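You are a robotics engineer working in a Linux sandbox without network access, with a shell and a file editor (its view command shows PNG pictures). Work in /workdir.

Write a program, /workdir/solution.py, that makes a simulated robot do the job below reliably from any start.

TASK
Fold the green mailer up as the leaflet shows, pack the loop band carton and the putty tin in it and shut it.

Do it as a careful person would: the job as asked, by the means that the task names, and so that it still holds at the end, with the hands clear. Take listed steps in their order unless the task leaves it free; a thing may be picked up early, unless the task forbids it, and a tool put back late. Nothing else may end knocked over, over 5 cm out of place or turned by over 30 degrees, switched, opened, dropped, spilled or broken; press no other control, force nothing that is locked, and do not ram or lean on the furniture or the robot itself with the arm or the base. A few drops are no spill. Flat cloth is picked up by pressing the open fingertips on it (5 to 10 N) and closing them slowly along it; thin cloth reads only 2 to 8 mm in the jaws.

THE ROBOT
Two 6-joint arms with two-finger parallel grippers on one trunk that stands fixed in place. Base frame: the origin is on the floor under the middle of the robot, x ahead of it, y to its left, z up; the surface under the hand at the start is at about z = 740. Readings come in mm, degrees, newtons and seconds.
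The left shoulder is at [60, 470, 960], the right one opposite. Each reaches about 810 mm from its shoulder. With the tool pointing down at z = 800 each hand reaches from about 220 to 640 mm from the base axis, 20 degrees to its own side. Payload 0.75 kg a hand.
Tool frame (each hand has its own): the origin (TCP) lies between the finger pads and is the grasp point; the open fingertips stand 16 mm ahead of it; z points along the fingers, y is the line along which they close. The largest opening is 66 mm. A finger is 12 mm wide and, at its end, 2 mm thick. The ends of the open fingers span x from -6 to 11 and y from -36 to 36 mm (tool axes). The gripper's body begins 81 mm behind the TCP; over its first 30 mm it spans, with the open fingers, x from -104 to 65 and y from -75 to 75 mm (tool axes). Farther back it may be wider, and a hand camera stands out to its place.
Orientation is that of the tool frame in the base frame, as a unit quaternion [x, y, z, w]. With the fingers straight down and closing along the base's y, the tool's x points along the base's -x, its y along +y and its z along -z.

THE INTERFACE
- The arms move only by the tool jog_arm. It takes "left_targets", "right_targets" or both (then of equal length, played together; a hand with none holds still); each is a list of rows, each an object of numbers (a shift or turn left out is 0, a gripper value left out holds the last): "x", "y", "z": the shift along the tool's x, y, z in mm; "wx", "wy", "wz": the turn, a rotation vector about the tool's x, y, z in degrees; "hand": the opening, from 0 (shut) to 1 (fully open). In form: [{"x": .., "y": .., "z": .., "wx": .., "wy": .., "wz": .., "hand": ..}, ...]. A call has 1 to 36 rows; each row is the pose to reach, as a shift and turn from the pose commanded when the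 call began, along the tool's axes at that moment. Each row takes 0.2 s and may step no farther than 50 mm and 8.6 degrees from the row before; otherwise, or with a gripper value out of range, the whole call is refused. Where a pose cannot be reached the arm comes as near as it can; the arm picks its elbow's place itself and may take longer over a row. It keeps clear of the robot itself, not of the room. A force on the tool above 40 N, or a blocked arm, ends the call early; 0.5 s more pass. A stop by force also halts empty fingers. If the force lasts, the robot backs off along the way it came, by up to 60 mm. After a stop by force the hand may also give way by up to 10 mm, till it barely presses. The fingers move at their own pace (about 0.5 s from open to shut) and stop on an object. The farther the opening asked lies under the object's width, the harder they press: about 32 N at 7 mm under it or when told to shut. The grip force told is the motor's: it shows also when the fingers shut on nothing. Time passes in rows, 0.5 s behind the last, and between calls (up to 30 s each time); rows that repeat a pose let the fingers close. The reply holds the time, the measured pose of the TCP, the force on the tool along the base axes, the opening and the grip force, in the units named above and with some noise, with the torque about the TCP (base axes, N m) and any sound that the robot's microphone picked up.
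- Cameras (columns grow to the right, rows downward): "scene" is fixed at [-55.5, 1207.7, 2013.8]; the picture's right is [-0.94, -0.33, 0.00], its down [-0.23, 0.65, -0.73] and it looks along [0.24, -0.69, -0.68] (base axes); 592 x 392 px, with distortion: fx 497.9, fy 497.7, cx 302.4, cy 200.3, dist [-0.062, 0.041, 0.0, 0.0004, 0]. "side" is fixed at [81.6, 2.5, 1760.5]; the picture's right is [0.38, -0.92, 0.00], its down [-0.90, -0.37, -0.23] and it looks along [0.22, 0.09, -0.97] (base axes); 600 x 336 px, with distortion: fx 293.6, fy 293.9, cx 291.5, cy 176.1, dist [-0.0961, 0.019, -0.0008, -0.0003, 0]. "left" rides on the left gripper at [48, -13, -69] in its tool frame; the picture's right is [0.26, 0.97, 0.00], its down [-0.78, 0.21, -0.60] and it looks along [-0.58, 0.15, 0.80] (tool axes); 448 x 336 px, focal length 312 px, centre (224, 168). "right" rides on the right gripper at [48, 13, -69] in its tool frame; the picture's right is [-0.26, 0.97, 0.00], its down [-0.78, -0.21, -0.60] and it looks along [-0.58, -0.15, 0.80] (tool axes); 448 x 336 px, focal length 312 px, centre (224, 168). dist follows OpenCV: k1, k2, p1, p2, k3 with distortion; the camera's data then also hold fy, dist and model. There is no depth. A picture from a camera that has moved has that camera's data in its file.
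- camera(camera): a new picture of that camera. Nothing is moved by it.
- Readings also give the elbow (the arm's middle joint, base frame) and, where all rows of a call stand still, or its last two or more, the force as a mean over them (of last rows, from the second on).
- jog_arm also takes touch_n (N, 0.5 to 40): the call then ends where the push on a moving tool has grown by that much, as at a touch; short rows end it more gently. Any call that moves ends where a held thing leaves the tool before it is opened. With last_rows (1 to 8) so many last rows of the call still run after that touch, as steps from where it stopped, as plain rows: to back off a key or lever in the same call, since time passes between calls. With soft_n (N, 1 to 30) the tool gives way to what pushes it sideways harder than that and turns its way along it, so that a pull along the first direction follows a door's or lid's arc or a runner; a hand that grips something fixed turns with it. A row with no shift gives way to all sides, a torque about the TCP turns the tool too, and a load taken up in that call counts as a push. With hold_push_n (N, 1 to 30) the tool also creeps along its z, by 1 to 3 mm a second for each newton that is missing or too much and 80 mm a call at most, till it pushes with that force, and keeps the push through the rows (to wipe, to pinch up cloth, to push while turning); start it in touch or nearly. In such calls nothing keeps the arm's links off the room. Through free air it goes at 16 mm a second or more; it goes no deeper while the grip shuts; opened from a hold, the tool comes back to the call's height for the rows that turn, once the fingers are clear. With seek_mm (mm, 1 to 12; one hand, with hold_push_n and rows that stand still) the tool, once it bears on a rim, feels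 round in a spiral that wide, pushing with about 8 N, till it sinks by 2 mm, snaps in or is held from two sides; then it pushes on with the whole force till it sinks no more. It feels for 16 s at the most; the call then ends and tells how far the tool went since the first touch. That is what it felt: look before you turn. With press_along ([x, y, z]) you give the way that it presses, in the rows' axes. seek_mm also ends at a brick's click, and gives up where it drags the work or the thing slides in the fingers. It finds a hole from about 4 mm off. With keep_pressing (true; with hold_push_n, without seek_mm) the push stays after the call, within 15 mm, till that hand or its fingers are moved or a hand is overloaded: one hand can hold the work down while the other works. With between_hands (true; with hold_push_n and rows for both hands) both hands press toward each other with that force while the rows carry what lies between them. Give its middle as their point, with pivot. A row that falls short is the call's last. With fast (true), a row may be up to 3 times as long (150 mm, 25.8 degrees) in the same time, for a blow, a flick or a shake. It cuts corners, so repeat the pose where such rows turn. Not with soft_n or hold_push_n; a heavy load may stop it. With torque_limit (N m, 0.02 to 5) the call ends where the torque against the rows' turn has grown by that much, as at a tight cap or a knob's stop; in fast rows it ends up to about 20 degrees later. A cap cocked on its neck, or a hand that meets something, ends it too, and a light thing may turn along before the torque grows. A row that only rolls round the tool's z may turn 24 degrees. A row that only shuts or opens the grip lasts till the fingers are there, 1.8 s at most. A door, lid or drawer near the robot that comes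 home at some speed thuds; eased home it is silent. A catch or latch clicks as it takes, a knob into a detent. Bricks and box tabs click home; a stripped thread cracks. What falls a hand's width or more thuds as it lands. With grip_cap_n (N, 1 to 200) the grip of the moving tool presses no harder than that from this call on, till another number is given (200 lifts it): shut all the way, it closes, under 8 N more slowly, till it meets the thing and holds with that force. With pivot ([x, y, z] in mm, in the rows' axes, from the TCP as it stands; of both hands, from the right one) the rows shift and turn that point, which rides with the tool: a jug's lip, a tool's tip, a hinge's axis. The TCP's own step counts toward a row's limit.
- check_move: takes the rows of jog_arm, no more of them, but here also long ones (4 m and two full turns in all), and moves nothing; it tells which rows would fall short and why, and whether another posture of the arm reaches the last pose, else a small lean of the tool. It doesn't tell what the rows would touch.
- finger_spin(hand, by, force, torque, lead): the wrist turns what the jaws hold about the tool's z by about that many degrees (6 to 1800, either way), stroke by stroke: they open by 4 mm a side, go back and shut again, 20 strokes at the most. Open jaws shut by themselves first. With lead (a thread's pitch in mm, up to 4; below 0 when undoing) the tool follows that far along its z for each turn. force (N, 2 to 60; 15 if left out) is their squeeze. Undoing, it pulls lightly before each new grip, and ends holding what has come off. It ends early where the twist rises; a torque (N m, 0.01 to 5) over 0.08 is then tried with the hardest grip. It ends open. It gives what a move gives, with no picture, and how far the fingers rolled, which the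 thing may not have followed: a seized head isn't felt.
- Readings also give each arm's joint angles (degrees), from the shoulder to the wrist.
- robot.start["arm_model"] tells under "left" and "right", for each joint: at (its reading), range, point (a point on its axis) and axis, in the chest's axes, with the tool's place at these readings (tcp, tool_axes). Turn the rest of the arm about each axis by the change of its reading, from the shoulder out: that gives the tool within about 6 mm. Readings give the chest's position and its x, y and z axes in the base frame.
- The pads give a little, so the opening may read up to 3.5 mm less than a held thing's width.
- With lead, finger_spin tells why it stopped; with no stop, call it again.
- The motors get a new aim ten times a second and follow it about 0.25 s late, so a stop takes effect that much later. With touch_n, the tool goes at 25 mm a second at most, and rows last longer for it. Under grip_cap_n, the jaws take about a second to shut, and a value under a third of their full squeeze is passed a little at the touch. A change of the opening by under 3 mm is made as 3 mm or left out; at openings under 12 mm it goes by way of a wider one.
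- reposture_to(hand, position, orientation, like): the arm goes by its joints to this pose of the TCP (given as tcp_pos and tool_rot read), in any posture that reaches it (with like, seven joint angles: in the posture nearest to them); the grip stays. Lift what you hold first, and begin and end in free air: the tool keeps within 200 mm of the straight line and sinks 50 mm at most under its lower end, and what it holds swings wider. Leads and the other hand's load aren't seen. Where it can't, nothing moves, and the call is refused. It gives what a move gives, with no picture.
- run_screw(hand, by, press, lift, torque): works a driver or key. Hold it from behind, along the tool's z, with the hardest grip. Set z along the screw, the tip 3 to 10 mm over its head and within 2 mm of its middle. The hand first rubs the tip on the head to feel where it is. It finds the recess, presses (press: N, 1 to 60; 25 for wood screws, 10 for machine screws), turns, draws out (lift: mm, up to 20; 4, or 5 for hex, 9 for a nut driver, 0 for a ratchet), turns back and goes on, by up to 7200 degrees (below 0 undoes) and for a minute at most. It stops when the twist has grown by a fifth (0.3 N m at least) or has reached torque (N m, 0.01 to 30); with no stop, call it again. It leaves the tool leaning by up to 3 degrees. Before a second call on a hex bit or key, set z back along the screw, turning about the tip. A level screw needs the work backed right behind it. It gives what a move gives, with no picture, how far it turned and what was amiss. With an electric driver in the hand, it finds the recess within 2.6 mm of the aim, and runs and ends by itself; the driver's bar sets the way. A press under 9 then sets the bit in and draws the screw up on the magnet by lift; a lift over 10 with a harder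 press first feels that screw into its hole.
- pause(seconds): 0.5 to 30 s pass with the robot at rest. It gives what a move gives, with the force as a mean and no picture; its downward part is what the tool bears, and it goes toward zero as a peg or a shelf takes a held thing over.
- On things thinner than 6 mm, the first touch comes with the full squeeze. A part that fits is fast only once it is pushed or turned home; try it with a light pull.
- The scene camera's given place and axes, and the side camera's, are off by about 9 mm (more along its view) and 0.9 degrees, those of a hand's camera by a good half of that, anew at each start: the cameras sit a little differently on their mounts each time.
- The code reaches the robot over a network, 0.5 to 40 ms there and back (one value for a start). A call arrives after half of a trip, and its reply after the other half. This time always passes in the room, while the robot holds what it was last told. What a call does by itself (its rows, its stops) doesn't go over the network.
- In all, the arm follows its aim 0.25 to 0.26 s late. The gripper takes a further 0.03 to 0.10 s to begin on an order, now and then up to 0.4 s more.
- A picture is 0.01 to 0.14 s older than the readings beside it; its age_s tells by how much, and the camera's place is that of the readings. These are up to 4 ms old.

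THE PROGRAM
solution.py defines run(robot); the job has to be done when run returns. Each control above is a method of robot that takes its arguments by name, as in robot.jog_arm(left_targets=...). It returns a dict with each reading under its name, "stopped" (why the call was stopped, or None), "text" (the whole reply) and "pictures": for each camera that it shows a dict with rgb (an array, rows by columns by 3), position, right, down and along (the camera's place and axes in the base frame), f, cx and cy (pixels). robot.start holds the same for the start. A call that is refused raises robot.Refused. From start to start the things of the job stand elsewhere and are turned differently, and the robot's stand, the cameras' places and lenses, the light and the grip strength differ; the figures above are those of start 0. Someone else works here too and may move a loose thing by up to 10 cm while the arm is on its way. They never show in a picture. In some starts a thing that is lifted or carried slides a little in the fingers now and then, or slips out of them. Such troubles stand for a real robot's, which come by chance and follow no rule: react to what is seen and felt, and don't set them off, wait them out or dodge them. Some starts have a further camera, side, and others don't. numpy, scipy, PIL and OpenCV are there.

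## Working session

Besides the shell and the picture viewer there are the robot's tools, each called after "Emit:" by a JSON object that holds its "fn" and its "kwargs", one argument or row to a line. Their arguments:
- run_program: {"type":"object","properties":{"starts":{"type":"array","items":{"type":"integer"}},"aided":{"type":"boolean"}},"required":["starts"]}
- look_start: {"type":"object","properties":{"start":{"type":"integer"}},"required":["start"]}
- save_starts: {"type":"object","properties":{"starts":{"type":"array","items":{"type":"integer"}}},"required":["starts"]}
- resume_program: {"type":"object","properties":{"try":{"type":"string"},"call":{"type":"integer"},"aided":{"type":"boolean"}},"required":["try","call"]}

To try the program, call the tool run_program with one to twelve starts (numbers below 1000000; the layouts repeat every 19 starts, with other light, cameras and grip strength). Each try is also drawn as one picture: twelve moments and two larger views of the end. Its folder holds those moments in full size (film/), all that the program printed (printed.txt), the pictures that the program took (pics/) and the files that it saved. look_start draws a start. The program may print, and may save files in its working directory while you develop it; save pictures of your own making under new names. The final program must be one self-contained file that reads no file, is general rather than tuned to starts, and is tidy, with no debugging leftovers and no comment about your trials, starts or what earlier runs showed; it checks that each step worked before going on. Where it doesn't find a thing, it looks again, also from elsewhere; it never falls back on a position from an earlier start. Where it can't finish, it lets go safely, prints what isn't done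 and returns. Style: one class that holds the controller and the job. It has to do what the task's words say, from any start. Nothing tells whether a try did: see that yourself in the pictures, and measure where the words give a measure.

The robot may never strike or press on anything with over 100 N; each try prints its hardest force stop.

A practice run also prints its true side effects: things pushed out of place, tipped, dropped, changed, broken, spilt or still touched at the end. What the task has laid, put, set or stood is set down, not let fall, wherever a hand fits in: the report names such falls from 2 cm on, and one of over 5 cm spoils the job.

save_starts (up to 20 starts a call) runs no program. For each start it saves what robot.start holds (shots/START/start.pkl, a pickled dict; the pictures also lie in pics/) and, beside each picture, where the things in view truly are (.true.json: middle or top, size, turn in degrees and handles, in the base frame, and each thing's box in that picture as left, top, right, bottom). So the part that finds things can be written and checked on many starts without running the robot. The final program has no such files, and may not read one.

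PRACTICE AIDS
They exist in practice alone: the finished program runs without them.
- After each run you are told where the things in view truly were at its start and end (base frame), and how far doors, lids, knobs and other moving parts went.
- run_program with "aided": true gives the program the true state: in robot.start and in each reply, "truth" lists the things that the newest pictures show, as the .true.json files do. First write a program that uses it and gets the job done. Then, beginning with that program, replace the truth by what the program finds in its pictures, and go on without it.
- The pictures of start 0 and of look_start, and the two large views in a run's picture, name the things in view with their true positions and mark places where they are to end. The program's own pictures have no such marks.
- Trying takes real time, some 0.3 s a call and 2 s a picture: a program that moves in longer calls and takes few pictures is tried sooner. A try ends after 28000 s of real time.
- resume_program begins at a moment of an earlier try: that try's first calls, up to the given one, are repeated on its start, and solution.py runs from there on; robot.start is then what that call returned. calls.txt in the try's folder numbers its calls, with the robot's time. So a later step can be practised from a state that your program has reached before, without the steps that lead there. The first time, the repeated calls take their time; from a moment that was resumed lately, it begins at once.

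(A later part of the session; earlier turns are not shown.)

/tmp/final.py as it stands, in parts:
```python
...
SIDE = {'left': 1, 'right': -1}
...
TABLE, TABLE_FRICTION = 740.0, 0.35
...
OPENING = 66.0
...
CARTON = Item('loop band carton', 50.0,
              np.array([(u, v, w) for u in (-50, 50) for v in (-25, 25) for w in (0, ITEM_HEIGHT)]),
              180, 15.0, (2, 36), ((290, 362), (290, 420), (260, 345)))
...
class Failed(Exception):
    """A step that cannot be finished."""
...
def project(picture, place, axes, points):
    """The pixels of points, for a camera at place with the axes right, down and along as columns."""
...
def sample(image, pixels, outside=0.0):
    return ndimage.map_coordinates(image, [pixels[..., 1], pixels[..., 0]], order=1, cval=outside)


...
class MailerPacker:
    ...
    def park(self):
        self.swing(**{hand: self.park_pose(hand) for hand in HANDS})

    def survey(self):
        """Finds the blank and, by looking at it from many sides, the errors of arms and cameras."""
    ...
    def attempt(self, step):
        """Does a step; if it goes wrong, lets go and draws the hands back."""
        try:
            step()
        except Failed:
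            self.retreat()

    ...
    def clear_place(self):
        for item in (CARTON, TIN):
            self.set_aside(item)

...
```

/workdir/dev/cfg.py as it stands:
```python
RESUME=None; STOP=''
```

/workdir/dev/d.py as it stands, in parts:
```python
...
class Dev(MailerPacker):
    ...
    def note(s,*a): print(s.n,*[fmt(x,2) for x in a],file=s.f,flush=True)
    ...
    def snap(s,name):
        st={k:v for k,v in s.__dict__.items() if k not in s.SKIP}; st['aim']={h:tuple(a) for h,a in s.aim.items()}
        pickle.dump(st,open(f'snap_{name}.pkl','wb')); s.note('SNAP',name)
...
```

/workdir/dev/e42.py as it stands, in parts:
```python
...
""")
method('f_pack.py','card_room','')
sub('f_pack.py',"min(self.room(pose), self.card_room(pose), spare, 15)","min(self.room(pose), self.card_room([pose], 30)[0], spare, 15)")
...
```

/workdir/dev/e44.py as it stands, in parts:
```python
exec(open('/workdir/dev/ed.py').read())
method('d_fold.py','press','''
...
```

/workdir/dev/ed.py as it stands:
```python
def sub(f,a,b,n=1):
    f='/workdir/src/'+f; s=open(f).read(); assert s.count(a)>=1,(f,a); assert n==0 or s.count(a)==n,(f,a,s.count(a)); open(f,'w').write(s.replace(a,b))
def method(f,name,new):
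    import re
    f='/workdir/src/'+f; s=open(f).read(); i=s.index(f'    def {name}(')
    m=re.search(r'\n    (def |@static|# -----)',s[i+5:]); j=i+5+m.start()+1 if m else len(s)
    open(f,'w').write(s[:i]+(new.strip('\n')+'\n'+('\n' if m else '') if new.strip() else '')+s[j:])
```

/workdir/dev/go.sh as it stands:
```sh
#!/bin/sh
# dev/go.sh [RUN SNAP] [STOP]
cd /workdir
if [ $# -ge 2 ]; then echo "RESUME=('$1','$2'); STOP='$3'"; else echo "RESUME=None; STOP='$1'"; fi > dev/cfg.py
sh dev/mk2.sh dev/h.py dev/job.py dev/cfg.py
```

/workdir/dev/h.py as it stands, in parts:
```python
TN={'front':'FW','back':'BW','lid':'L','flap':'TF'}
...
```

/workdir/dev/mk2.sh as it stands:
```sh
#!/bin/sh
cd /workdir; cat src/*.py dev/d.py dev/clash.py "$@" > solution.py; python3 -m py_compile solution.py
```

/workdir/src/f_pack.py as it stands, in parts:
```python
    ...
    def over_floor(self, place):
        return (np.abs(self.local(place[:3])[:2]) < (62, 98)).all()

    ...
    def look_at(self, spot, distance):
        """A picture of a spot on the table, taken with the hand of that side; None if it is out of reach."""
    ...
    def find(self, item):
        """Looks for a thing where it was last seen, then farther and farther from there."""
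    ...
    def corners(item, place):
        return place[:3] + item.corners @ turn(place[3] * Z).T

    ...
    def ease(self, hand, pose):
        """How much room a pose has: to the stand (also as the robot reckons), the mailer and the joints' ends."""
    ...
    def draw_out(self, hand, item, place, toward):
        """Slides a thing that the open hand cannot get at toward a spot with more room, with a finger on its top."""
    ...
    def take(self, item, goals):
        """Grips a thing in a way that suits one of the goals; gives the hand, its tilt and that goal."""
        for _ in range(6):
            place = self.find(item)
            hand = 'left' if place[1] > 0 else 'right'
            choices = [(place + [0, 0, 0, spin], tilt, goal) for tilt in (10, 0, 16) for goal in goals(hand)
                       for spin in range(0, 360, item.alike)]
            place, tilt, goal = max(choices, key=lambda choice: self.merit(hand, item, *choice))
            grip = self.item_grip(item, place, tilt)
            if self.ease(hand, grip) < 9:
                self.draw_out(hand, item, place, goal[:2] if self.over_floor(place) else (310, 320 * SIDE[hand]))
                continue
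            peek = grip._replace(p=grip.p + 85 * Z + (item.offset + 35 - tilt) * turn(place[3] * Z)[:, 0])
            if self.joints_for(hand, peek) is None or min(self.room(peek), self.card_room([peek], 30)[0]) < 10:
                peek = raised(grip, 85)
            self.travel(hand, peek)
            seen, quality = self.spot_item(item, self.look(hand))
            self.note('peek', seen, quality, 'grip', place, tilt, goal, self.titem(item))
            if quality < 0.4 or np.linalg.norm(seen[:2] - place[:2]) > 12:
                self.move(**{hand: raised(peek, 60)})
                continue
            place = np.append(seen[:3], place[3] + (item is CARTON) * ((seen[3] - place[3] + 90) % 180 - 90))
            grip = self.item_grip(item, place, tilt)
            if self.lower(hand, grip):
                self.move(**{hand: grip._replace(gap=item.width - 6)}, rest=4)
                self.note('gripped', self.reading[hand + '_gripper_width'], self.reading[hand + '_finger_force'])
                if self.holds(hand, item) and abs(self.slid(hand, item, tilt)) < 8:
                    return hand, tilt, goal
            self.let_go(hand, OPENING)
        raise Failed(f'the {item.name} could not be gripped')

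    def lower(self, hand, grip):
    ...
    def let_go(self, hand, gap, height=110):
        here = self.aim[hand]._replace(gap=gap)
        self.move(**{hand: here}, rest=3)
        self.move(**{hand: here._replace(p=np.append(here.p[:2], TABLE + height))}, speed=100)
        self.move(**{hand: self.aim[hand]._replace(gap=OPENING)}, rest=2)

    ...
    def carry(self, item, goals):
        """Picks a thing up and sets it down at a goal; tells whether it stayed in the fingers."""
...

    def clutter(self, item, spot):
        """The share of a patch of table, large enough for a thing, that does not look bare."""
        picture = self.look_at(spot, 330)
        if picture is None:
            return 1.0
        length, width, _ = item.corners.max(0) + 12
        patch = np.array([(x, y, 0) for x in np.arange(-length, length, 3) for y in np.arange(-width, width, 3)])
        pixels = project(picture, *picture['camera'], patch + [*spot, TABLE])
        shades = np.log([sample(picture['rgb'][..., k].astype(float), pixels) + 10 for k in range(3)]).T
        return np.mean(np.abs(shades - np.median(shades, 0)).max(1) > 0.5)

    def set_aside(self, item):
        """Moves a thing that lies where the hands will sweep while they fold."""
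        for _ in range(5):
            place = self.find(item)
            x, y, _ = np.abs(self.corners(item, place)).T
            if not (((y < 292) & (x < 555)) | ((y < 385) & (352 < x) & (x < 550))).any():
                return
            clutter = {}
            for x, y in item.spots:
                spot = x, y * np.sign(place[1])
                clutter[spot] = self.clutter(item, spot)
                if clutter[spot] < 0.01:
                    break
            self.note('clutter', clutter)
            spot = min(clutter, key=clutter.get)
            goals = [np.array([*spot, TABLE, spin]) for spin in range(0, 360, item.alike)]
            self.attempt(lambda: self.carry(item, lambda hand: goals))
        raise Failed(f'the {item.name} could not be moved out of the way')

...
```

View /workdir/dev/a.png

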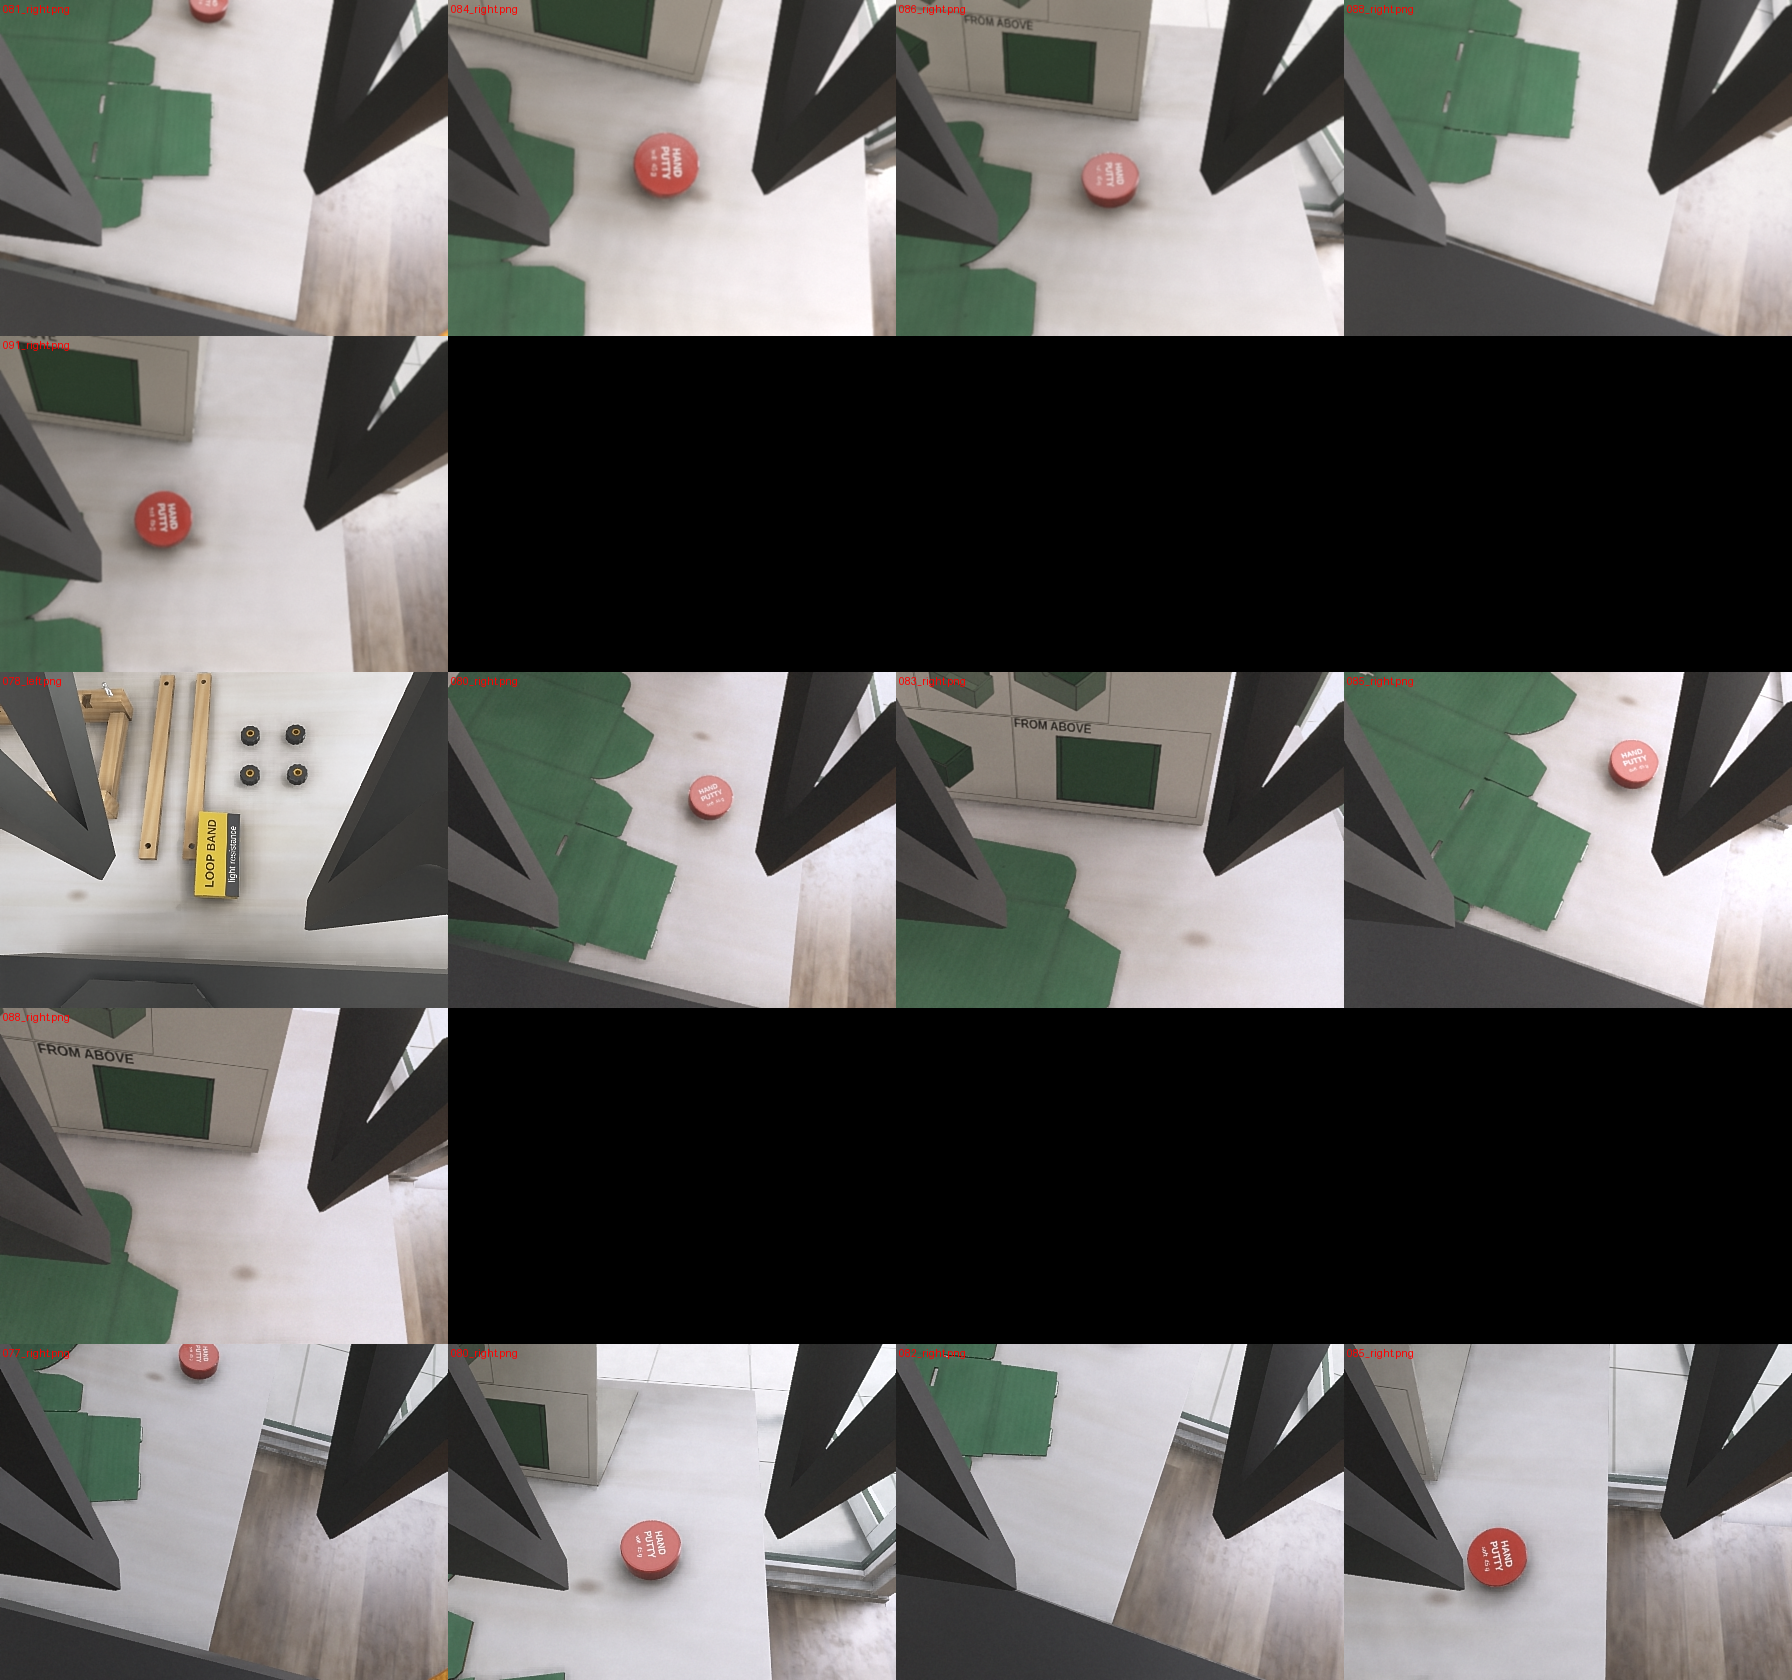

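```bash
cd /workdir && cat > /tmp/e.py <<'EOF'
exec(open('dev/ed.py').read())
method('f_pack.py','clutter','''    def clutter(self, item, spot):
        """The share of a patch of table, large enough for a thing, that shows something other than table or it."""
        picture = self.look_at(spot, 330)
        if picture is None:
            return 1.0
        length, width, _ = item.corners.max(0) + 12
        patch = np.array([(x, y, 0) for x in np.arange(-length, length, 3) for y in np.arange(-width, width, 3)])
        pixels, own = (project(picture, *picture['camera'], points)
                       for points in (patch + [*spot, TABLE], self.corners(item, self.places[item.name])))
        own = cv2.convexHull(np.float32(own))
        pixels = pixels[[cv2.pointPolygonTest(own, tuple(pixel), True) < -12 for pixel in pixels]]
        shades = np.log([sample(picture['rgb'][..., k].astype(float), pixels) + 10 for k in range(3)]).T
        shades -= np.median(shades, 0)
        return np.sum((np.abs(shades).max(1) > 0.5) | (np.ptp(shades, axis=1) > 0.16)) / len(patch)
''')
sub('f_pack.py','''        for _ in range(6):
            place = self.find(item)
''','''        misses = 0
        for _ in range(7):
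            place = self.find(item)
''',1)
sub('f_pack.py','''            if self.ease(hand, grip) < 9:
                self.draw_out(hand, item, place, goal[:2] if self.over_floor(place) else (310, 320 * SIDE[hand]))
''','''            if self.ease(hand, grip) < 9 or misses == 2:
                self.draw_out(hand, item, place, goal[:2] if self.over_floor(place) else (310, 320 * SIDE[hand]))
                misses = 0
''',1)
sub('f_pack.py','''            self.let_go(hand, OPENING)
        raise Failed(f'the {item.name} could not be gripped')''','''            self.let_go(hand, OPENING)
            misses += 1
        raise Failed(f'the {item.name} could not be gripped')''',1)
EOF
python3 /tmp/e.py; grep -n "def clutter" -B2 -A18 src/f_pack.py; cat dev/job.py; grep -n "def press" -A22 src/b_arm.py
```

```text
204-        return shift
205-
206:    def clutter(self, item, spot):
207-        """The share of a patch of table, large enough for a thing, that shows something other than table or it."""
208-        picture = self.look_at(spot, 330)
209-        if picture is None:
210-            return 1.0
211-        length, width, _ = item.corners.max(0) + 12
212-        patch = np.array([(x, y, 0) for x in np.arange(-length, length, 3) for y in np.arange(-width, width, 3)])
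213-        pixels, own = (project(picture, *picture['camera'], points)
214-                       for points in (patch + [*spot, TABLE], self.corners(item, self.places[item.name])))
215-        own = cv2.convexHull(np.float32(own))
216-        pixels = pixels[[cv2.pointPolygonTest(own, tuple(pixel), True) < -12 for pixel in pixels]]
217-        shades = np.log([sample(picture['rgb'][..., k].astype(float), pixels) + 10 for k in range(3)]).T
218-        shades -= np.median(shades, 0)
219-        return np.sum((np.abs(shades).max(1) > 0.5) | (np.ptp(shades, axis=1) > 0.16)) / len(patch)
220-
221-    def set_aside(self, item):
222-        """Moves a thing that lies where the hands will sweep while they fold."""
223-        for _ in range(5):
224-            place = self.find(item)
NAMES='cal aside back front ears right left packed shut end'.split()
def main(d):
    d.hide=(); first=0
    if RESUME: start(d,*RESUME); first=NAMES.index(RESUME[1])+1
    for name,(_,step) in list(zip(NAMES,d.stages()))[first:]:
        d.tag=name
        try: step()
        except Failed as t:
            d.note('GAVE UP',t); d.give_up(); return
        d.snap(name)
        if name=='cal': d.tsum(); d.off=0 if d.tbox is None else d.box-d.tbox
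        if name==STOP: break
```

```bash
cd /workdir && cat > /tmp/e.py <<'EOF'
exec(open('dev/ed.py').read())
sub('f_pack.py','def clutter(self, item, spot):','def clutter(self, item, place, spot):',1)
sub('f_pack.py','self.corners(item, self.places[item.name])))','self.corners(item, place)))',1)
sub('f_pack.py','self.clutter(item, spot)','self.clutter(item, place, spot)',1)
sub('f_pack.py','''"""The share of a patch of table, large enough for a thing, that shows something other than table or it."""''','''"""The share of the table at a spot, as much as a thing needs, that something other than this thing covers."""''',1)
EOF
python3 /tmp/e.py; cat > dev/stress3.py <<'EOF'
def main(d):
    d.hide=tuple(TN.values()); d.tag='cal'; d.survey(); d.snap('cal'); d.tag='aside'
    d.clear_place(); d.snap('aside'); d.tag='stress'
    for spot in ((290,420),(290,362),(305,435),(290,362)):
        d.note('TO',spot)
        goals=[np.array([*spot,TABLE,s]) for s in (0,180)]
        d.attempt(lambda: d.carry(CARTON,lambda hand:goals))
    d.find(CARTON); d.park()
EOF
sh dev/mk2.sh dev/h.py dev/stress3.py; grep -n "def run" -A14 dev/d.py | head -40
```

```text
58:def run(robot):
59-    d=Dev(robot)
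60-    try: main(d)
61-    except Exception: d.note(traceback.format_exc()[-700:])
62-    finally: pickle.dump(d.rec,open('rec.pkl','wb'))
```

Emit:
{"fn": "run_program", "kwargs": {
  "starts": [370],
  "aided": true
}}

```text
start 370: the program ran to its end; ended at 259 s after 188 calls; force stops 0; side effects: roller rail2 tipped; roller rail2 was pushed out of place; loop band carton was let fall 2 cm into its place; picture: runs/088_start370/film.png
truly, at the start (base frame, mm): green mailer middle [272.0, -114.0, 741.0], turned -96.0 degrees; loop band carton middle [331.0, 306.0, 749.0], turned -82.0 degrees; green mailer inside top [276.0, -114.0, 743.0], turned -96.0 degrees; putty tin middle [399.0, -368.0, 749.0], turned -52.0 degrees; green mailer left inner wall middle [293.0, 85.0, 741.0], turned to 0.0 degrees (shut 90.0, open 0.0); green mailer left wall top middle [289.0, 50.0, 741.0], turned to 0.0 degrees (shut 90.0, open 0.0); green mailer left outer wall middle [286.0, 16.0, 741.0], turned to 0.0 degrees (shut 90.0, open 0.0); green mailer left back ear middle [376.0, -1.0, 741.0], turned to 0.0 degrees (shut 90.0, open 0.0); green mailer right lid wing middle [445.0, -242.0, 741.0], turned to 0.0 degrees (shut 90.0, open 0.0); green mailer right back ear middle [351.0, -245.0, 741.0], turned to 0.0 degrees (shut 90.0, open 0.0); green mailer left front ear middle [194.0, 17.0, 741.0], turned to -0.0 degrees (shut 90.0, open 0.0); green mailer left lid wing middle [468.0, -23.0, 741.0], turned to 0.0 degrees (shut 90.0, open 0.0); green mailer right inner wall middle [252.0, -312.0, 741.0], turned to 0.0 degrees (shut 90.0, open 0.0); green mailer right wall top middle [255.0, -278.0, 741.0], turned to 0.0 degrees (shut 90.0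, open 0.0); green mailer back wall middle [365.0, -123.0, 741.0], turned to -0.0 degrees (shut 90.0, open 0.0); green mailer right outer wall middle [259.0, -243.0, 741.0], turned to 0.0 degrees (shut 90.0, open 0.0)
truly, at the end (base frame, mm): green mailer middle [272.0, -114.0, 741.0], turned -96.0 degrees; loop band carton middle [280.0, 364.0, 749.0], turned -2.0 degrees; green mailer inside top [276.0, -114.0, 743.0], turned -96.0 degrees; putty tin middle [588.0, -310.0, 749.0], turned -22.0 degrees; thumb nut middle [400.0, 385.0, 747.0], turned -180.0 degrees; cover rail middle [431.0, 440.0, 750.0], turned 0.0 degrees; thumb nut middle [400.0, 325.0, 747.0], turned -180.0 degrees; thumb nut middle [460.0, 385.0, 747.0], turned -180.0 degrees; green mailer right inner wall middle [252.0, -312.0, 741.0], turned to 0.0 degrees (shut 90.0, open 0.0); thumb nut middle [460.0, 325.0, 747.0], turned -180.0 degrees; cover rail middle [430.0, 510.0, 744.0], turned 0.0 degrees; green mailer right wall top middle [255.0, -278.0, 741.0], turned to 0.0 degrees (shut 90.0, open 0.0); green mailer right back ear middle [351.0, -245.0, 741.0], turned to 0.0 degrees (shut 90.0, open 0.0); green mailer right outer wall middle [259.0, -243.0, 741.0], turned to 0.0 degrees (shut 90.0, open 0.0); green mailer right lid wing middle [445.0, -242.0, 741.0], turned to 0.0 degrees (shut 90.0, open 0.0); green mailer right front ear middle [169.0, -226.0, 741.0], turned to -0.0 degrees (shut 90.0, open 0.0)
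truly, parts that move: green mailer left inner wall turns from 90 (shut) to 0 (open) degrees: 0 at the start, 0 to 0 on the way, 0 at the end; green mailer left wall top turns from 90 (shut) to 0 (open) degrees: 0 at the start, 0 to 0 on the way, 0 at the end; green mailer left outer wall turns from 90 (shut) to 0 (open) degrees: 0 at the start, 0 to 0 on the way, 0 at the end; green mailer left back ear turns from 90 (shut) to 0 (open) degrees: 0 at the start, 0 to 0 on the way, 0 at the end; green mailer right lid wing turns from 90 (shut) to 0 (open) degrees: 0 at the start, 0 to 0 on the way, 0 at the end; green mailer right back ear turns from 90 (shut) to 0 (open) degrees: 0 at the start, 0 to 0 on the way, 0 at the end; green mailer left front ear turns from 90 (shut) to 0 (open) degrees: -0 at the start, -0 to -0 on the way, -0 at the end; green mailer left lid wing turns from 90 (shut) to 0 (open) degrees: 0 at the start, 0 to 0 on the way, 0 at the end
```

```bash
cd /workdir && sed 's/np.float64//g' runs/088_start370/log.txt | cut -c1-200 | tail -48
```

```text
47 peek 328.37,305.83,740.00,97.64 0.93 grip 327.41,305.94,740.00,97.64 16 290.00,362.00,740.00,180.00 T 331,306,749 y-82 t0
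52 gripped 48.50 19.70
53 slid -1.87
56 slid -2.19
57 carried True -1.63,0.80,-0.10 T 293,364,751 y0 t0
62 look loop band carton 288.14,362.68,740.00,0.00 0.87 T 293,364,749 y0 t0
64 look putty tin 399.93,-369.04,740.00,0.00 0.81 T 399,-368,749 y-52 t0
70 clutter {(588, (-258.0)): (0.03017832647462277), (285, (-325.0)): (0.3991769547325103), (588, (-310.0)): (0.0027434842249657062)}
72 look putty tin 399.36,-369.80,740.00,0.00 0.67 T 399,-368,749 y-52 t0
74 peek 398.66,-367.45,740.00,0.00 0.76 grip 399.36,-369.80,740.00,60.00 16 588.00,-310.00,740.00,90.00 T 399,-368,749 y-52 t0
79 gripped 54.00 22.40
82 carried True -0.04,-0.86,0.10 T 588,-310,750 y-22 t0
87 look putty tin 589.55,-311.52,740.00,0.00 0.87 T 588,-310,749 y-22 t0
87 SNAP aside
87 TO 290,420
90 look loop band carton 288.86,362.48,740.00,0.00 0.85 T 293,364,749 y0 t0
92 peek 289.61,362.34,740.00,0.00 0.93 grip 288.86,362.48,740.00,180.00 16 290.00,420.00,740.00,180.00 T 293,364,749 y0 t0
97 gripped 48.50 20.50
98 slid -1.94
101 slid -1.94
102 carried True 0.92,1.43,5.57 T 296,422,757 y0 t3
105 TO 290,362
107 look loop band carton 292.46,418.87,740.00,0.92 0.82 T 296,421,754 y0 t11
109 peek 292.53,418.66,740.00,1.20 0.73 grip 292.46,418.87,740.00,180.92 16 290.00,362.00,740.00,180.00 T 296,421,754 y0 t11
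118 look loop band carton 292.24,418.84,740.00,0.92 0.83 T 296,421,754 y0 t11
120 peek 292.58,418.64,740.00,0.92 0.73 grip 292.24,418.84,740.00,180.92 16 290.00,362.00,740.00,180.00 T 296,421,754 y0 t11
129 look loop band carton 292.28,418.41,740.00,0.00 0.70 T 296,421,754 y0 t11
136 look loop band carton 302.56,369.50,740.00,-0.92 0.86 T 307,370,749 y-1 t0
138 peek 303.18,368.97,740.00,0.00 0.93 grip 302.56,369.50,740.00,179.08 16 290.00,362.00,740.00,180.00 T 307,370,749 y-1 t0
143 gripped 48.50 20.10
144 slid -0.49
147 slid -0.46
148 carried True 0.22,1.26,0.63 T 293,365,751 y0 t0
151 TO 305,435
153 look loop band carton 289.13,363.20,740.00,0.00 0.86 T 293,364,749 y-1 t0
155 peek 289.52,363.08,740.00,0.00 0.93 grip 289.13,363.20,740.00,180.00 16 305.00,435.00,740.00,180.00 T 293,364,749 y-1 t0
160 gripped 48.50 20.60
161 slid -1.64
164 slid -1.72
165 carried True 2.11,2.44,6.18 T 311,438,770 y-1 t1
168 TO 290,362
170 look loop band carton 310.53,439.42,740.00,0.00 0.77 T 311,438,770 y-1 t0
172 peek 318.96,435.13,740.00,0.00 0.76 grip 310.53,439.42,740.00,180.00 16 290.00,362.00,740.00,180.00 T 311,438,770 y-1 t0
177 gripped 45.90 11.70
178 slid -3.91
181 slid -3.83
182 carried True -1.18,-0.03,-0.92 T 280,364,771 y-2 t1
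187 look loop band carton 275.54,363.16,740.00,-2.11 0.85 T 280,364,749 y-2 t0
```

```bash
cd /workdir && grep clutter runs/088_start370/log.txt | sed 's/np.float64//g' | head -1; sh dev/go.sh; python3 dev/fake.py 5 1 | tail -3
```

```text
43 clutter {(290, (362.0)): (0.0)}
calls 321 pics 59 sim s 615 cpu 56
```

Emit:
{"fn": "run_program", "kwargs": {
  "starts": [380,381,382,383,384,385,386,387,388,389,390,391],
  "aided": true
}}

```text
start 380: the program ran to its end; ended at 846 s after 392 calls; force stops 0; side effects: none; picture: runs/089_start380/film.png
truly, at the start (base frame, mm): green mailer middle [348.0, 68.0, 741.0], turned -107.0 degrees; loop band carton middle [416.0, 370.0, 749.0], turned 153.0 degrees; green mailer inside top [352.0, 67.0, 743.0], turned -107.0 degrees; putty tin middle [296.0, -256.0, 749.0], turned 154.0 degrees; green mailer left inner wall middle [406.0, 259.0, 741.0], turned to 0.0 degrees (shut 90.0, open 0.0); green mailer left wall top middle [396.0, 226.0, 741.0], turned to 0.0 degrees (shut 90.0, open 0.0); green mailer left outer wall middle [386.0, 193.0, 741.0], turned to 0.0 degrees (shut 90.0, open 0.0); green mailer left front ear middle [296.0, 212.0, 741.0], turned to -0.0 degrees (shut 90.0, open 0.0); green mailer right outer wall middle [311.0, -56.0, 741.0], turned to 0.0 degrees (shut 90.0, open 0.0); green mailer right wall top middle [301.0, -90.0, 741.0], turned to 0.0 degrees (shut 90.0, open 0.0); green mailer right inner wall middle [291.0, -122.0, 741.0], turned to 0.0 degrees (shut 90.0, open 0.0); green mailer right front ear middle [225.0, -23.0, 741.0], turned to -0.0 degrees (shut 90.0, open 0.0); green mailer left back ear middle [471.0, 159.0, 741.0], turned to 0.0 degrees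 (shut 90.0, open 0.0); green mailer right back ear middle [401.0, -75.0, 741.0], turned to 0.0 degrees (shut 90.0, open 0.0); thumb nut middle [450.0, 475.0, 747.0], turned -180.0 degrees; green mailer front wall middle [259.0, 95.0, 741.0], turned to 0.0 degrees (shut 90.0, open 0.0)
truly, at the end (base frame, mm): green mailer middle [398.0, -2.0, 741.0], turned -92.0 degrees; loop band carton middle [399.0, 35.0, 752.0], turned -2.0 degrees; green mailer inside top [402.0, -2.0, 743.0], turned -92.0 degrees; putty tin middle [385.0, -36.0, 752.0], turned -178.0 degrees; thumb nut middle [450.0, 475.0, 747.0], turned -180.0 degrees; thumb nut middle [450.0, 535.0, 747.0], turned -180.0 degrees; thumb nut middle [510.0, 475.0, 747.0], turned -180.0 degrees; thumb nut middle [510.0, 535.0, 747.0], turned -180.0 degrees; cover rail middle [480.0, 604.0, 744.0], turned 0.0 degrees; green mailer right wall top middle [395.0, -97.0, 805.0], turned to 90.0 degrees (shut 90.0, open 0.0); green mailer left wall top middle [401.0, 93.0, 804.0], turned to 93.5 degrees (shut 90.0, open 0.0); green mailer right outer wall middle [394.0, -100.0, 773.0], turned to 89.6 degrees (shut 90.0, open 0.0); green mailer right front ear middle [360.0, -96.0, 772.0], turned to 89.5 degrees (shut 90.0, open 0.0); green mailer left front ear middle [367.0, 94.0, 772.0], turned to 89.5 degrees (shut 90.0, open 0.0); green mailer right inner wall middle [395.0, -93.0, 773.0], turned to 89.4 degrees (shut 90.0, open 0.0); green mailer right lid wing middle [396.0, -89.0, 779.0], turned to 89.0 degrees (shut 90.0, open 0.0)
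truly, parts that move: green mailer left inner wall turns from 90 (shut) to 0 (open) degrees: 0 at the start, 0 to 109.6 on the way, 85.9 at the end; green mailer left wall top turns from 90 (shut) to 0 (open) degrees: 0 at the start, -0.1 to 98.3 on the way, 93.5 at the end; green mailer left outer wall turns from 90 (shut) to 0 (open) degrees: 0 at the start, 0 to 90.4 on the way, 89.6 at the end; green mailer left front ear turns from 90 (shut) to 0 (open) degrees: -0 at the start, -62.5 to 143.2 on the way, 89.5 at the end; green mailer right outer wall turns from 90 (shut) to 0 (open) degrees: 0 at the start, -0.1 to 90.4 on the way, 89.6 at the end; green mailer right wall top turns from 90 (shut) to 0 (open) degrees: 0 at the start, 0 to 98.3 on the way, 90 at the end; green mailer right inner wall turns from 90 (shut) to 0 (open) degrees: 0 at the start, 0 to 109.9 on the way, 89.4 at the end; green mailer right front ear turns from 90 (shut) to 0 (open) degrees: -0 at the start, -62.5 to 140.7 on the way, 89.5 at the end

start 381: the program ran to its end; ended at 859 s after 395 calls; force stops 0; side effects: none; picture: runs/089_start381/film.png
truly, at the start (base frame, mm): green mailer middle [303.0, 64.0, 741.0], turned -102.0 degrees; loop band carton middle [302.0, 439.0, 749.0], turned 100.0 degrees; green mailer inside top [307.0, 64.0, 743.0], turned -102.0 degrees; putty tin middle [421.0, -267.0, 749.0], turned 132.0 degrees; green mailer left inner wall middle [344.0, 259.0, 741.0], turned to 0.0 degrees (shut 90.0, open 0.0); green mailer left wall top middle [337.0, 226.0, 741.0], turned to 0.0 degrees (shut 90.0, open 0.0); green mailer left back ear middle [418.0, 166.0, 741.0], turned to 0.0 degrees (shut 90.0, open 0.0);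 green mailer left outer wall middle [330.0, 192.0, 741.0], turned to 0.0 degrees (shut 90.0, open 0.0); thumb nut middle [400.0, 425.0, 747.0], turned 180.0 degrees; thumb nut middle [460.0, 425.0, 747.0], turned 180.0 degrees; green mailer left lid wing middle [507.0, 135.0, 741.0], turned to 0.0 degrees (shut 90.0, open 0.0); green mailer left front ear middle [239.0, 203.0, 741.0], turned to -0.0 degrees (shut 90.0, open 0.0); thumb nut middle [400.0, 485.0, 747.0], turned 180.0 degrees; thumb nut middle [460.0, 485.0, 747.0], turned 180.0 degrees; green mailer right outer wall middle [277.0, -63.0, 741.0], turned to 0.0 degrees (shut 90.0, open 0.0); green mailer right wall top middle [270.0, -97.0, 741.0], turned to 0.0 degrees (shut 90.0, open 0.0)
truly, at the end (base frame, mm): green mailer middle [403.0, 0.0, 741.0], turned -91.0 degrees; loop band carton middle [405.0, 37.0, 752.0], turned -2.0 degrees; green mailer inside top [407.0, 0.0, 743.0], turned -91.0 degrees; putty tin middle [393.0, -33.0, 752.0], turned 131.0 degrees; thumb nut middle [400.0, 425.0, 747.0], turned 180.0 degrees; thumb nut middle [460.0, 425.0, 747.0], turned 180.0 degrees; thumb nut middle [460.0, 485.0, 747.0], turned 180.0 degrees; cover rail middle [430.0, 554.0, 744.0], turned 0.0 degrees; cover rail middle [430.0, 610.0, 744.0], turned 0.0 degrees; green mailer right wall top middle [401.0, -95.0, 804.0], turned to 90.7 degrees (shut 90.0, open 0.0); green mailer left wall top middle [405.0, 95.0, 805.0], turned to 90.4 degrees (shut 90.0, open 0.0); green mailer right outer wall middle [401.0, -99.0, 773.0], turned to 89.6 degrees (shut 90.0, open 0.0); green mailer right front ear middle [367.0, -95.0, 772.0], turned to 89.5 degrees (shut 90.0, open 0.0); green mailer left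 front ear middle [370.0, 96.0, 772.0], turned to 89.5 degrees (shut 90.0, open 0.0); green mailer left outer wall middle [405.0, 98.0, 773.0], turned to 89.6 degrees (shut 90.0, open 0.0); green mailer right inner wall middle [401.0, -92.0, 773.0], turned to 89.8 degrees (shut 90.0, open 0.0)
truly, parts that move: green mailer left inner wall turns from 90 (shut) to 0 (open) degrees: 0 at the start, 0 to 110.5 on the way, 89 at the end; green mailer left wall top turns from 90 (shut) to 0 (open) degrees: 0 at the start, 0 to 98 on the way, 90.4 at the end; green mailer left back ear turns from 90 (shut) to 0 (open) degrees: 0 at the start, -62.8 to 144.7 on the way, 89.6 at the end; green mailer left outer wall turns from 90 (shut) to 0 (open) degrees: 0 at the start, -0.1 to 90.4 on the way, 89.6 at the end; green mailer left lid wing turns from 90 (shut) to 0 (open) degrees: 0 at the start, -28.2 to 93.8 on the way, 89 at the end; green mailer left front ear turns from 90 (shut) to 0 (open) degrees: -0 at the start, -68.8 to 141.9 on the way, 89.5 at the end; green mailer right outer wall turns from 90 (shut) to 0 (open) degrees: 0 at the start, -0.1 to 90.4 on the way, 89.6 at the end; green mailer right wall top turns from 90 (shut) to 0 (open) degrees: 0 at the start, 0 to 98.3 on the way, 90.7 at the end

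start 382: the program ran to its end; ended at 860 s after 394 calls; force stops 0; side effects: none; picture: runs/089_start382/film.png
truly, at the start (base frame, mm): green mailer middle [350.0, 25.0, 741.0], turned -124.0 degrees; loop band carton middle [395.0, 333.0, 749.0], turned 117.0 degrees; green mailer inside top [353.0, 22.0, 743.0], turned -124.0 degrees; putty tin middle [337.0, -236.0, 749.0], turned -42.0 degrees; green mailer right back ear middle [357.0, -128.0, 741.0], turned to 0.0 degrees (shut 90.0, open 0.0); green mailer right outer wall middle [277.0, -83.0, 741.0], turned to 0.0 degrees (shut 90.0, open 0.0); green mailer right wall top middle [257.0, -112.0, 741.0], turned to 0.0 degrees (shut 90.0, open 0.0); green mailer right inner wall middle [238.0, -140.0, 741.0], turned to 0.0 degrees (shut 90.0, open 0.0); green mailer back wall middle [427.0, -28.0, 741.0], turned to -0.0 degrees (shut 90.0, open 0.0); green mailer right lid wing middle [441.0, -171.0, 741.0], turned to 0.0 degrees (shut 90.0, open 0.0); green mailer right front ear middle [205.0, -25.0, 741.0], turned to -0.0 degrees (shut 90.0, open 0.0); green mailer lid middle [503.0, -79.0, 741.0], turned to -0.0 degrees (shut 90.0, open 0.0); green mailer left front ear middle [343.0, 177.0, 741.0], turned to -0.0 degrees (shut 90.0, open 0.0); green mailer front wall middle [273.0, 77.0, 741.0], turned to 0.0 degrees (shut 90.0, open 0.0); green mailer left wall top middle [443.0, 161.0, 741.0], turned to 0.0 degrees (shut 90.0, open 0.0); green mailer left outer wall middle [423.0, 132.0, 741.0], turned to 0.0 degrees (shut 90.0, open 0.0)
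truly, at the end (base frame, mm): green mailer middle [408.0, -5.0, 741.0], turned -92.0 degrees; loop band carton middle [408.0, 32.0, 752.0], turned -2.0 degrees; green mailer inside top [412.0, -5.0, 743.0], turned -92.0 degrees; putty tin middle [398.0, -39.0, 752.0], turned -45.0 degrees; thumb nut middle [450.0, 425.0, 747.0], turned 180.0 degrees; thumb nut middle [450.0, 485.0, 747.0], turned 180.0 degrees; thumb nut middle [510.0, 425.0, 747.0], turned 180.0 degrees; thumb nut middle [510.0, 485.0, 747.0], turned 180.0 degrees; cover rail middle [480.0, 554.0, 744.0], turned 0.0 degrees; cover rail middle [480.0, 610.0, 744.0], turned 0.0 degrees; green mailer right wall top middle [406.0, -100.0, 804.0], turned to 93.0 degrees (shut 90.0, open 0.0); green mailer left wall top middle [411.0, 90.0, 804.0], turned to 93.5 degrees (shut 90.0, open 0.0); green mailer right outer wall middle [405.0, -103.0, 773.0], turned to 89.6 degrees (shut 90.0, open 0.0); green mailer right front ear middle [371.0, -99.0, 772.0], turned to 89.5 degrees (shut 90.0, open 0.0); green mailer right inner wall middle [406.0, -97.0, 773.0], turned to 87.4 degrees (shut 90.0, open 0.0); green mailer right lid wing middle [406.0, -93.0, 779.0], turned to 87.9 degrees (shut 90.0, open 0.0)
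truly, parts that move: green mailer right back ear turns from 90 (shut) to 0 (open) degrees: 0 at the start, -64.8 to 147.4 on the way, 89.6 at the end; green mailer right outer wall turns from 90 (shut) to 0 (open) degrees: 0 at the start, -0.1 to 90.4 on the way, 89.6 at the end; green mailer right wall top turns from 90 (shut) to 0 (open) degrees: 0 at the start, 0 to 98.3 on the way, 93 at the end; green mailer right inner wall turns from 90 (shut) to 0 (open) degrees: 0 at the start, 0 to 110.6 on the way, 87.4 at the end; green mailer back wall turns from 90 (shut) to 0 (open) degrees: -0 at the start, -0 to 158 on the way, 91 at the end; green mailer right lid wing turns from 90 (shut) to 0 (open) degrees: 0 at the start, -0.1 to 93.5 on the way, 87.9 at the end; green mailer right front ear turns from 90 (shut) to 0 (open) degrees: -0 at the start, -68.3 to 140.8 on the way, 89.5 at the end; green mailer lid turns from 90 (shut) to 0 (open) degrees: -0 at the start, -3.8 to 91.2 on the way, 91.2 at the end

start 383: the program ran to its end; ended at 875 s after 414 calls; force stops 0; side effects: none; picture: runs/089_start383/film.png
truly, at the start (base frame, mm): green mailer middle [319.0, 31.0, 741.0], turned -70.0 degrees; loop band carton middle [475.0, 318.0, 749.0], turned -75.0 degrees; green mailer inside top [323.0, 32.0, 743.0], turned -70.0 degrees; putty tin middle [238.0, -265.0, 749.0], turned -142.0 degrees; green mailer left outer wall middle [274.0, 153.0, 741.0], turned to 0.0 degrees (shut 90.0, open 0.0); green mailer left back ear middle [363.0, 177.0, 741.0], turned to 0.0 degrees (shut 90.0, open 0.0); green mailer left wall top middle [262.0, 186.0, 741.0], turned to 0.0 degrees (shut 90.0, open 0.0); green mailer left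 inner wall middle [251.0, 218.0, 741.0], turned to 0.0 degrees (shut 90.0, open 0.0); green mailer back wall middle [406.0, 63.0, 741.0], turned to -0.0 degrees (shut 90.0, open 0.0); green mailer left front ear middle [191.0, 115.0, 741.0], turned to -0.0 degrees (shut 90.0, open 0.0); green mailer left lid wing middle [455.0, 198.0, 741.0], turned to 0.0 degrees (shut 90.0, open 0.0); green mailer front wall middle [232.0, -1.0, 741.0], turned to 0.0 degrees (shut 90.0, open 0.0); green mailer lid middle [492.0, 94.0, 741.0], turned to -0.0 degrees (shut 90.0, open 0.0); green mailer right front ear middle [275.0, -115.0, 741.0], turned to -0.0 degrees (shut 90.0, open 0.0); green mailer right outer wall middle [363.0, -91.0, 741.0], turned to 0.0 degrees (shut 90.0, open 0.0); green mailer right wall top middle [375.0, -124.0, 741.0], turned to 0.0 degrees (shut 90.0, open 0.0)
truly, at the end (base frame, mm): green mailer middle [397.0, -12.0, 741.0], turned -89.0 degrees; loop band carton middle [400.0, 25.0, 752.0], turned -180.0 degrees; green mailer inside top [401.0, -12.0, 743.0], turned -89.0 degrees; putty tin middle [388.0, -48.0, 752.0], turned -116.0 degrees; thumb nut middle [400.0, 535.0, 747.0], turned -180.0 degrees; thumb nut middle [460.0, 535.0, 747.0], turned -180.0 degrees; cover rail middle [430.0, 604.0, 744.0], turned 0.0 degrees; green mailer right wall top middle [398.0, -107.0, 804.0], turned to 90.6 degrees (shut 90.0, open 0.0); green mailer right front ear middle [364.0, -107.0, 772.0], turned to 89.5 degrees (shut 90.0, open 0.0); green mailer right outer wall middle [398.0, -110.0, 773.0], turned to 89.6 degrees (shut 90.0, open 0.0); cover rail middle [430.0, 660.0, 744.0], turned 0.0 degrees; green mailer left wall top middle [397.0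, 84.0, 804.0], turned to 91.2 degrees (shut 90.0, open 0.0); green mailer right inner wall middle [398.0, -103.0, 773.0], turned to 88.8 degrees (shut 90.0, open 0.0); green mailer right lid wing middle [399.0, -99.0, 779.0], turned to 89.0 degrees (shut 90.0, open 0.0); green mailer right back ear middle [432.0, -106.0, 771.0], turned to 89.5 degrees (shut 90.0, open 0.0); green mailer left outer wall middle [396.0, 87.0, 773.0], turned to 89.6 degrees (shut 90.0, open 0.0)
truly, parts that move: green mailer left outer wall turns from 90 (shut) to 0 (open) degrees: 0 at the start, -0.1 to 90.4 on the way, 89.6 at the end; green mailer left back ear turns from 90 (shut) to 0 (open) degrees: 0 at the start, -57.2 to 139.8 on the way, 89.6 at the end; green mailer left wall top turns from 90 (shut) to 0 (open) degrees: 0 at the start, 0 to 98.4 on the way, 91.2 at the end; green mailer left inner wall turns from 90 (shut) to 0 (open) degrees: 0 at the start, 0 to 110.3 on the way, 88.2 at the end; green mailer back wall turns from 90 (shut) to 0 (open) degrees: -0 at the start, -0 to 155.7 on the way, 90.7 at the end; green mailer left front ear turns from 90 (shut) to 0 (open) degrees: -0 at the start, -68.1 to 142.7 on the way, 89.5 at the end; green mailer left lid wing turns from 90 (shut) to 0 (open) degrees: 0 at the start, -26.8 to 93.1 on the way, 89 at the end; green mailer front wall turns from 90 (shut) to 0 (open) degrees: 0 at the start, 0 to 157.9 on the way, 89.3 at the end

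start 384: the program ran to its end; ended at 840 s after 387 calls; force stops 0; side effects: none; picture: runs/089_start384/film.png
truly, at the start (base frame, mm): green mailer middle [273.0, 41.0, 741.0], turned -88.0 degrees; loop band carton middle [268.0, 416.0, 749.0], turned 51.0 degrees; green mailer inside top [277.0, 41.0, 743.0], turned -88.0 degrees; putty tin middle [453.0, -277.0, 749.0], turned -178.0 degrees; green mailer left inner wall middle [266.0, 240.0, 741.0], turned to 0.0 degrees (shut 90.0, open 0.0); green mailer left back ear middle [360.0, 166.0, 741.0], turned to 0.0 degrees (shut 90.0, open 0.0); green mailer left wall top middle [267.0, 206.0, 741.0], turned to 0.0 degrees (shut 90.0, open 0.0); green mailer left lid wing middle [454.0, 158.0, 741.0], turned to 0.0 degrees (shut 90.0, open 0.0); green mailer right outer wall middle [278.0, -89.0, 741.0], turned to 0.0 degrees (shut 90.0, open 0.0); green mailer left outer wall middle [268.0, 171.0, 741.0], turned to 0.0 degrees (shut 90.0, open 0.0); thumb nut middle [400.0, 475.0, 747.0], turned 180.0 degrees; green mailer right wall top middle [279.0, -124.0, 741.0], turned to 0.0 degrees (shut 90.0, open 0.0); green mailer right back ear middle [369.0, -78.0, 741.0], turned to 0.0 degrees (shut 90.0, open 0.0); green mailer right front ear middle [186.0, -85.0, 741.0], turned to -0.0 degrees (shut 90.0, open 0.0); green mailer right inner wall middle [280.0, -158.0, 741.0], turned to 0.0 degrees (shut 90.0, open 0.0); thumb nut middle [460.0, 475.0, 747.0], turned 180.0 degrees
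truly, at the end (base frame, mm): green mailer middle [399.0, -9.0, 741.0], turned -92.0 degrees; loop band carton middle [402.0, 28.0, 752.0], turned 178.0 degrees; green mailer inside top [403.0, -9.0, 743.0], turned -92.0 degrees; putty tin middle [389.0, -45.0, 752.0], turned -180.0 degrees; thumb nut middle [400.0, 475.0, 747.0], turned 180.0 degrees; thumb nut middle [460.0, 475.0, 747.0], turned 180.0 degrees; thumb nut middle [400.0, 535.0, 747.0], turned 180.0 degrees; thumb nut middle [460.0, 535.0, 747.0], turned 180.0 degrees; cover rail middle [430.0, 604.0, 744.0], turned 0.0 degrees; green mailer right wall top middle [396.0, -104.0, 805.0], turned to 89.8 degrees (shut 90.0, open 0.0); green mailer left wall top middle [402.0, 86.0, 805.0], turned to 89.8 degrees (shut 90.0, open 0.0); cover rail middle [430.0, 660.0, 744.0], turned 0.0 degrees; green mailer right outer wall middle [396.0, -107.0, 773.0], turned to 89.6 degrees (shut 90.0, open 0.0); green mailer right front ear middle [362.0, -103.0, 772.0], turned to 89.5 degrees (shut 90.0, open 0.0); green mailer right inner wall middle [396.0, -100.0, 774.0], turned to 89.6 degrees (shut 90.0, open 0.0); green mailer right lid wing middle [397.0, -96.0, 779.0], turned to 89.0 degrees (shut 90.0, open 0.0)
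truly, parts that move: green mailer left inner wall turns from 90 (shut) to 0 (open) degrees: 0 at the start, 0 to 111 on the way, 89.5 at the end; green mailer left back ear turns from 90 (shut) to 0 (open) degrees: 0 at the start, -59.2 to 143.7 on the way, 89.6 at the end; green mailer left wall top turns from 90 (shut) to 0 (open) degrees: 0 at the start, 0 to 98.4 on the way, 89.8 at the end; green mailer left lid wing turns from 90 (shut) to 0 (open) degrees: 0 at the start, -28.3 to 93.1 on the way, 89 at the end; green mailer right outer wall turns from 90 (shut) to 0 (open) degrees: 0 at the start, -0.1 to 90.4 on the way, 89.6 at the end; green mailer left outer wall turns from 90 (shut) to 0 (open) degrees: 0 at the start, 0 to 90.4 on the way, 89.6 at the end; green mailer right wall top turns from 90 (shut) to 0 (open) degrees: 0 at the start, 0 to 98.4 on the way, 89.8 at the end; green mailer right back ear turns from 90 (shut) to 0 (open) degrees: 0 at the start, -59.2 to 146.4 on the way, 89.6 at the end

start 385: the program ran to its end; ended at 869 s after 405 calls; force stops 0; side effects: none; picture: runs/089_start385/film.png
truly, at the start (base frame, mm): green mailer middle [325.0, 42.0, 741.0], turned -124.0 degrees; loop band carton middle [378.0, 310.0, 749.0], turned 173.0 degrees; green mailer inside top [328.0, 40.0, 743.0], turned -124.0 degrees; putty tin middle [369.0, -231.0, 749.0], turned 46.0 degrees; green mailer right back ear middle [333.0, -111.0, 741.0], turned to 0.0 degrees (shut 90.0, open 0.0); green mailer right lid wing middle [418.0, -153.0, 741.0], turned to 0.0 degrees (shut 90.0, open 0.0); green mailer right outer wall middle [253.0, -67.0, 741.0], turned to 0.0 degrees (shut 90.0, open 0.0); green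 mailer right wall top middle [233.0, -96.0, 741.0], turned to 0.0 degrees (shut 90.0, open 0.0); green mailer back wall middle [402.0, -10.0, 741.0], turned to -0.0 degrees (shut 90.0, open 0.0); green mailer right inner wall middle [214.0, -124.0, 741.0], turned to 0.0 degrees (shut 90.0, open 0.0); green mailer lid middle [478.0, -60.0, 741.0], turned to -0.0 degrees (shut 90.0, open 0.0); green mailer right front ear middle [180.0, -10.0, 741.0], turned to -0.0 degrees (shut 90.0, open 0.0); green mailer tuck flap middle [551.0, -109.0, 741.0], turned to -0.0 degrees (shut 90.0, open 0.0); green mailer left front ear middle [316.0, 194.0, 741.0], turned to -0.0 degrees (shut 90.0, open 0.0); green mailer front wall middle [247.0, 93.0, 741.0], turned to 0.0 degrees (shut 90.0, open 0.0); green mailer left wall top middle [416.0, 179.0, 741.0], turned to 0.0 degrees (shut 90.0, open 0.0)
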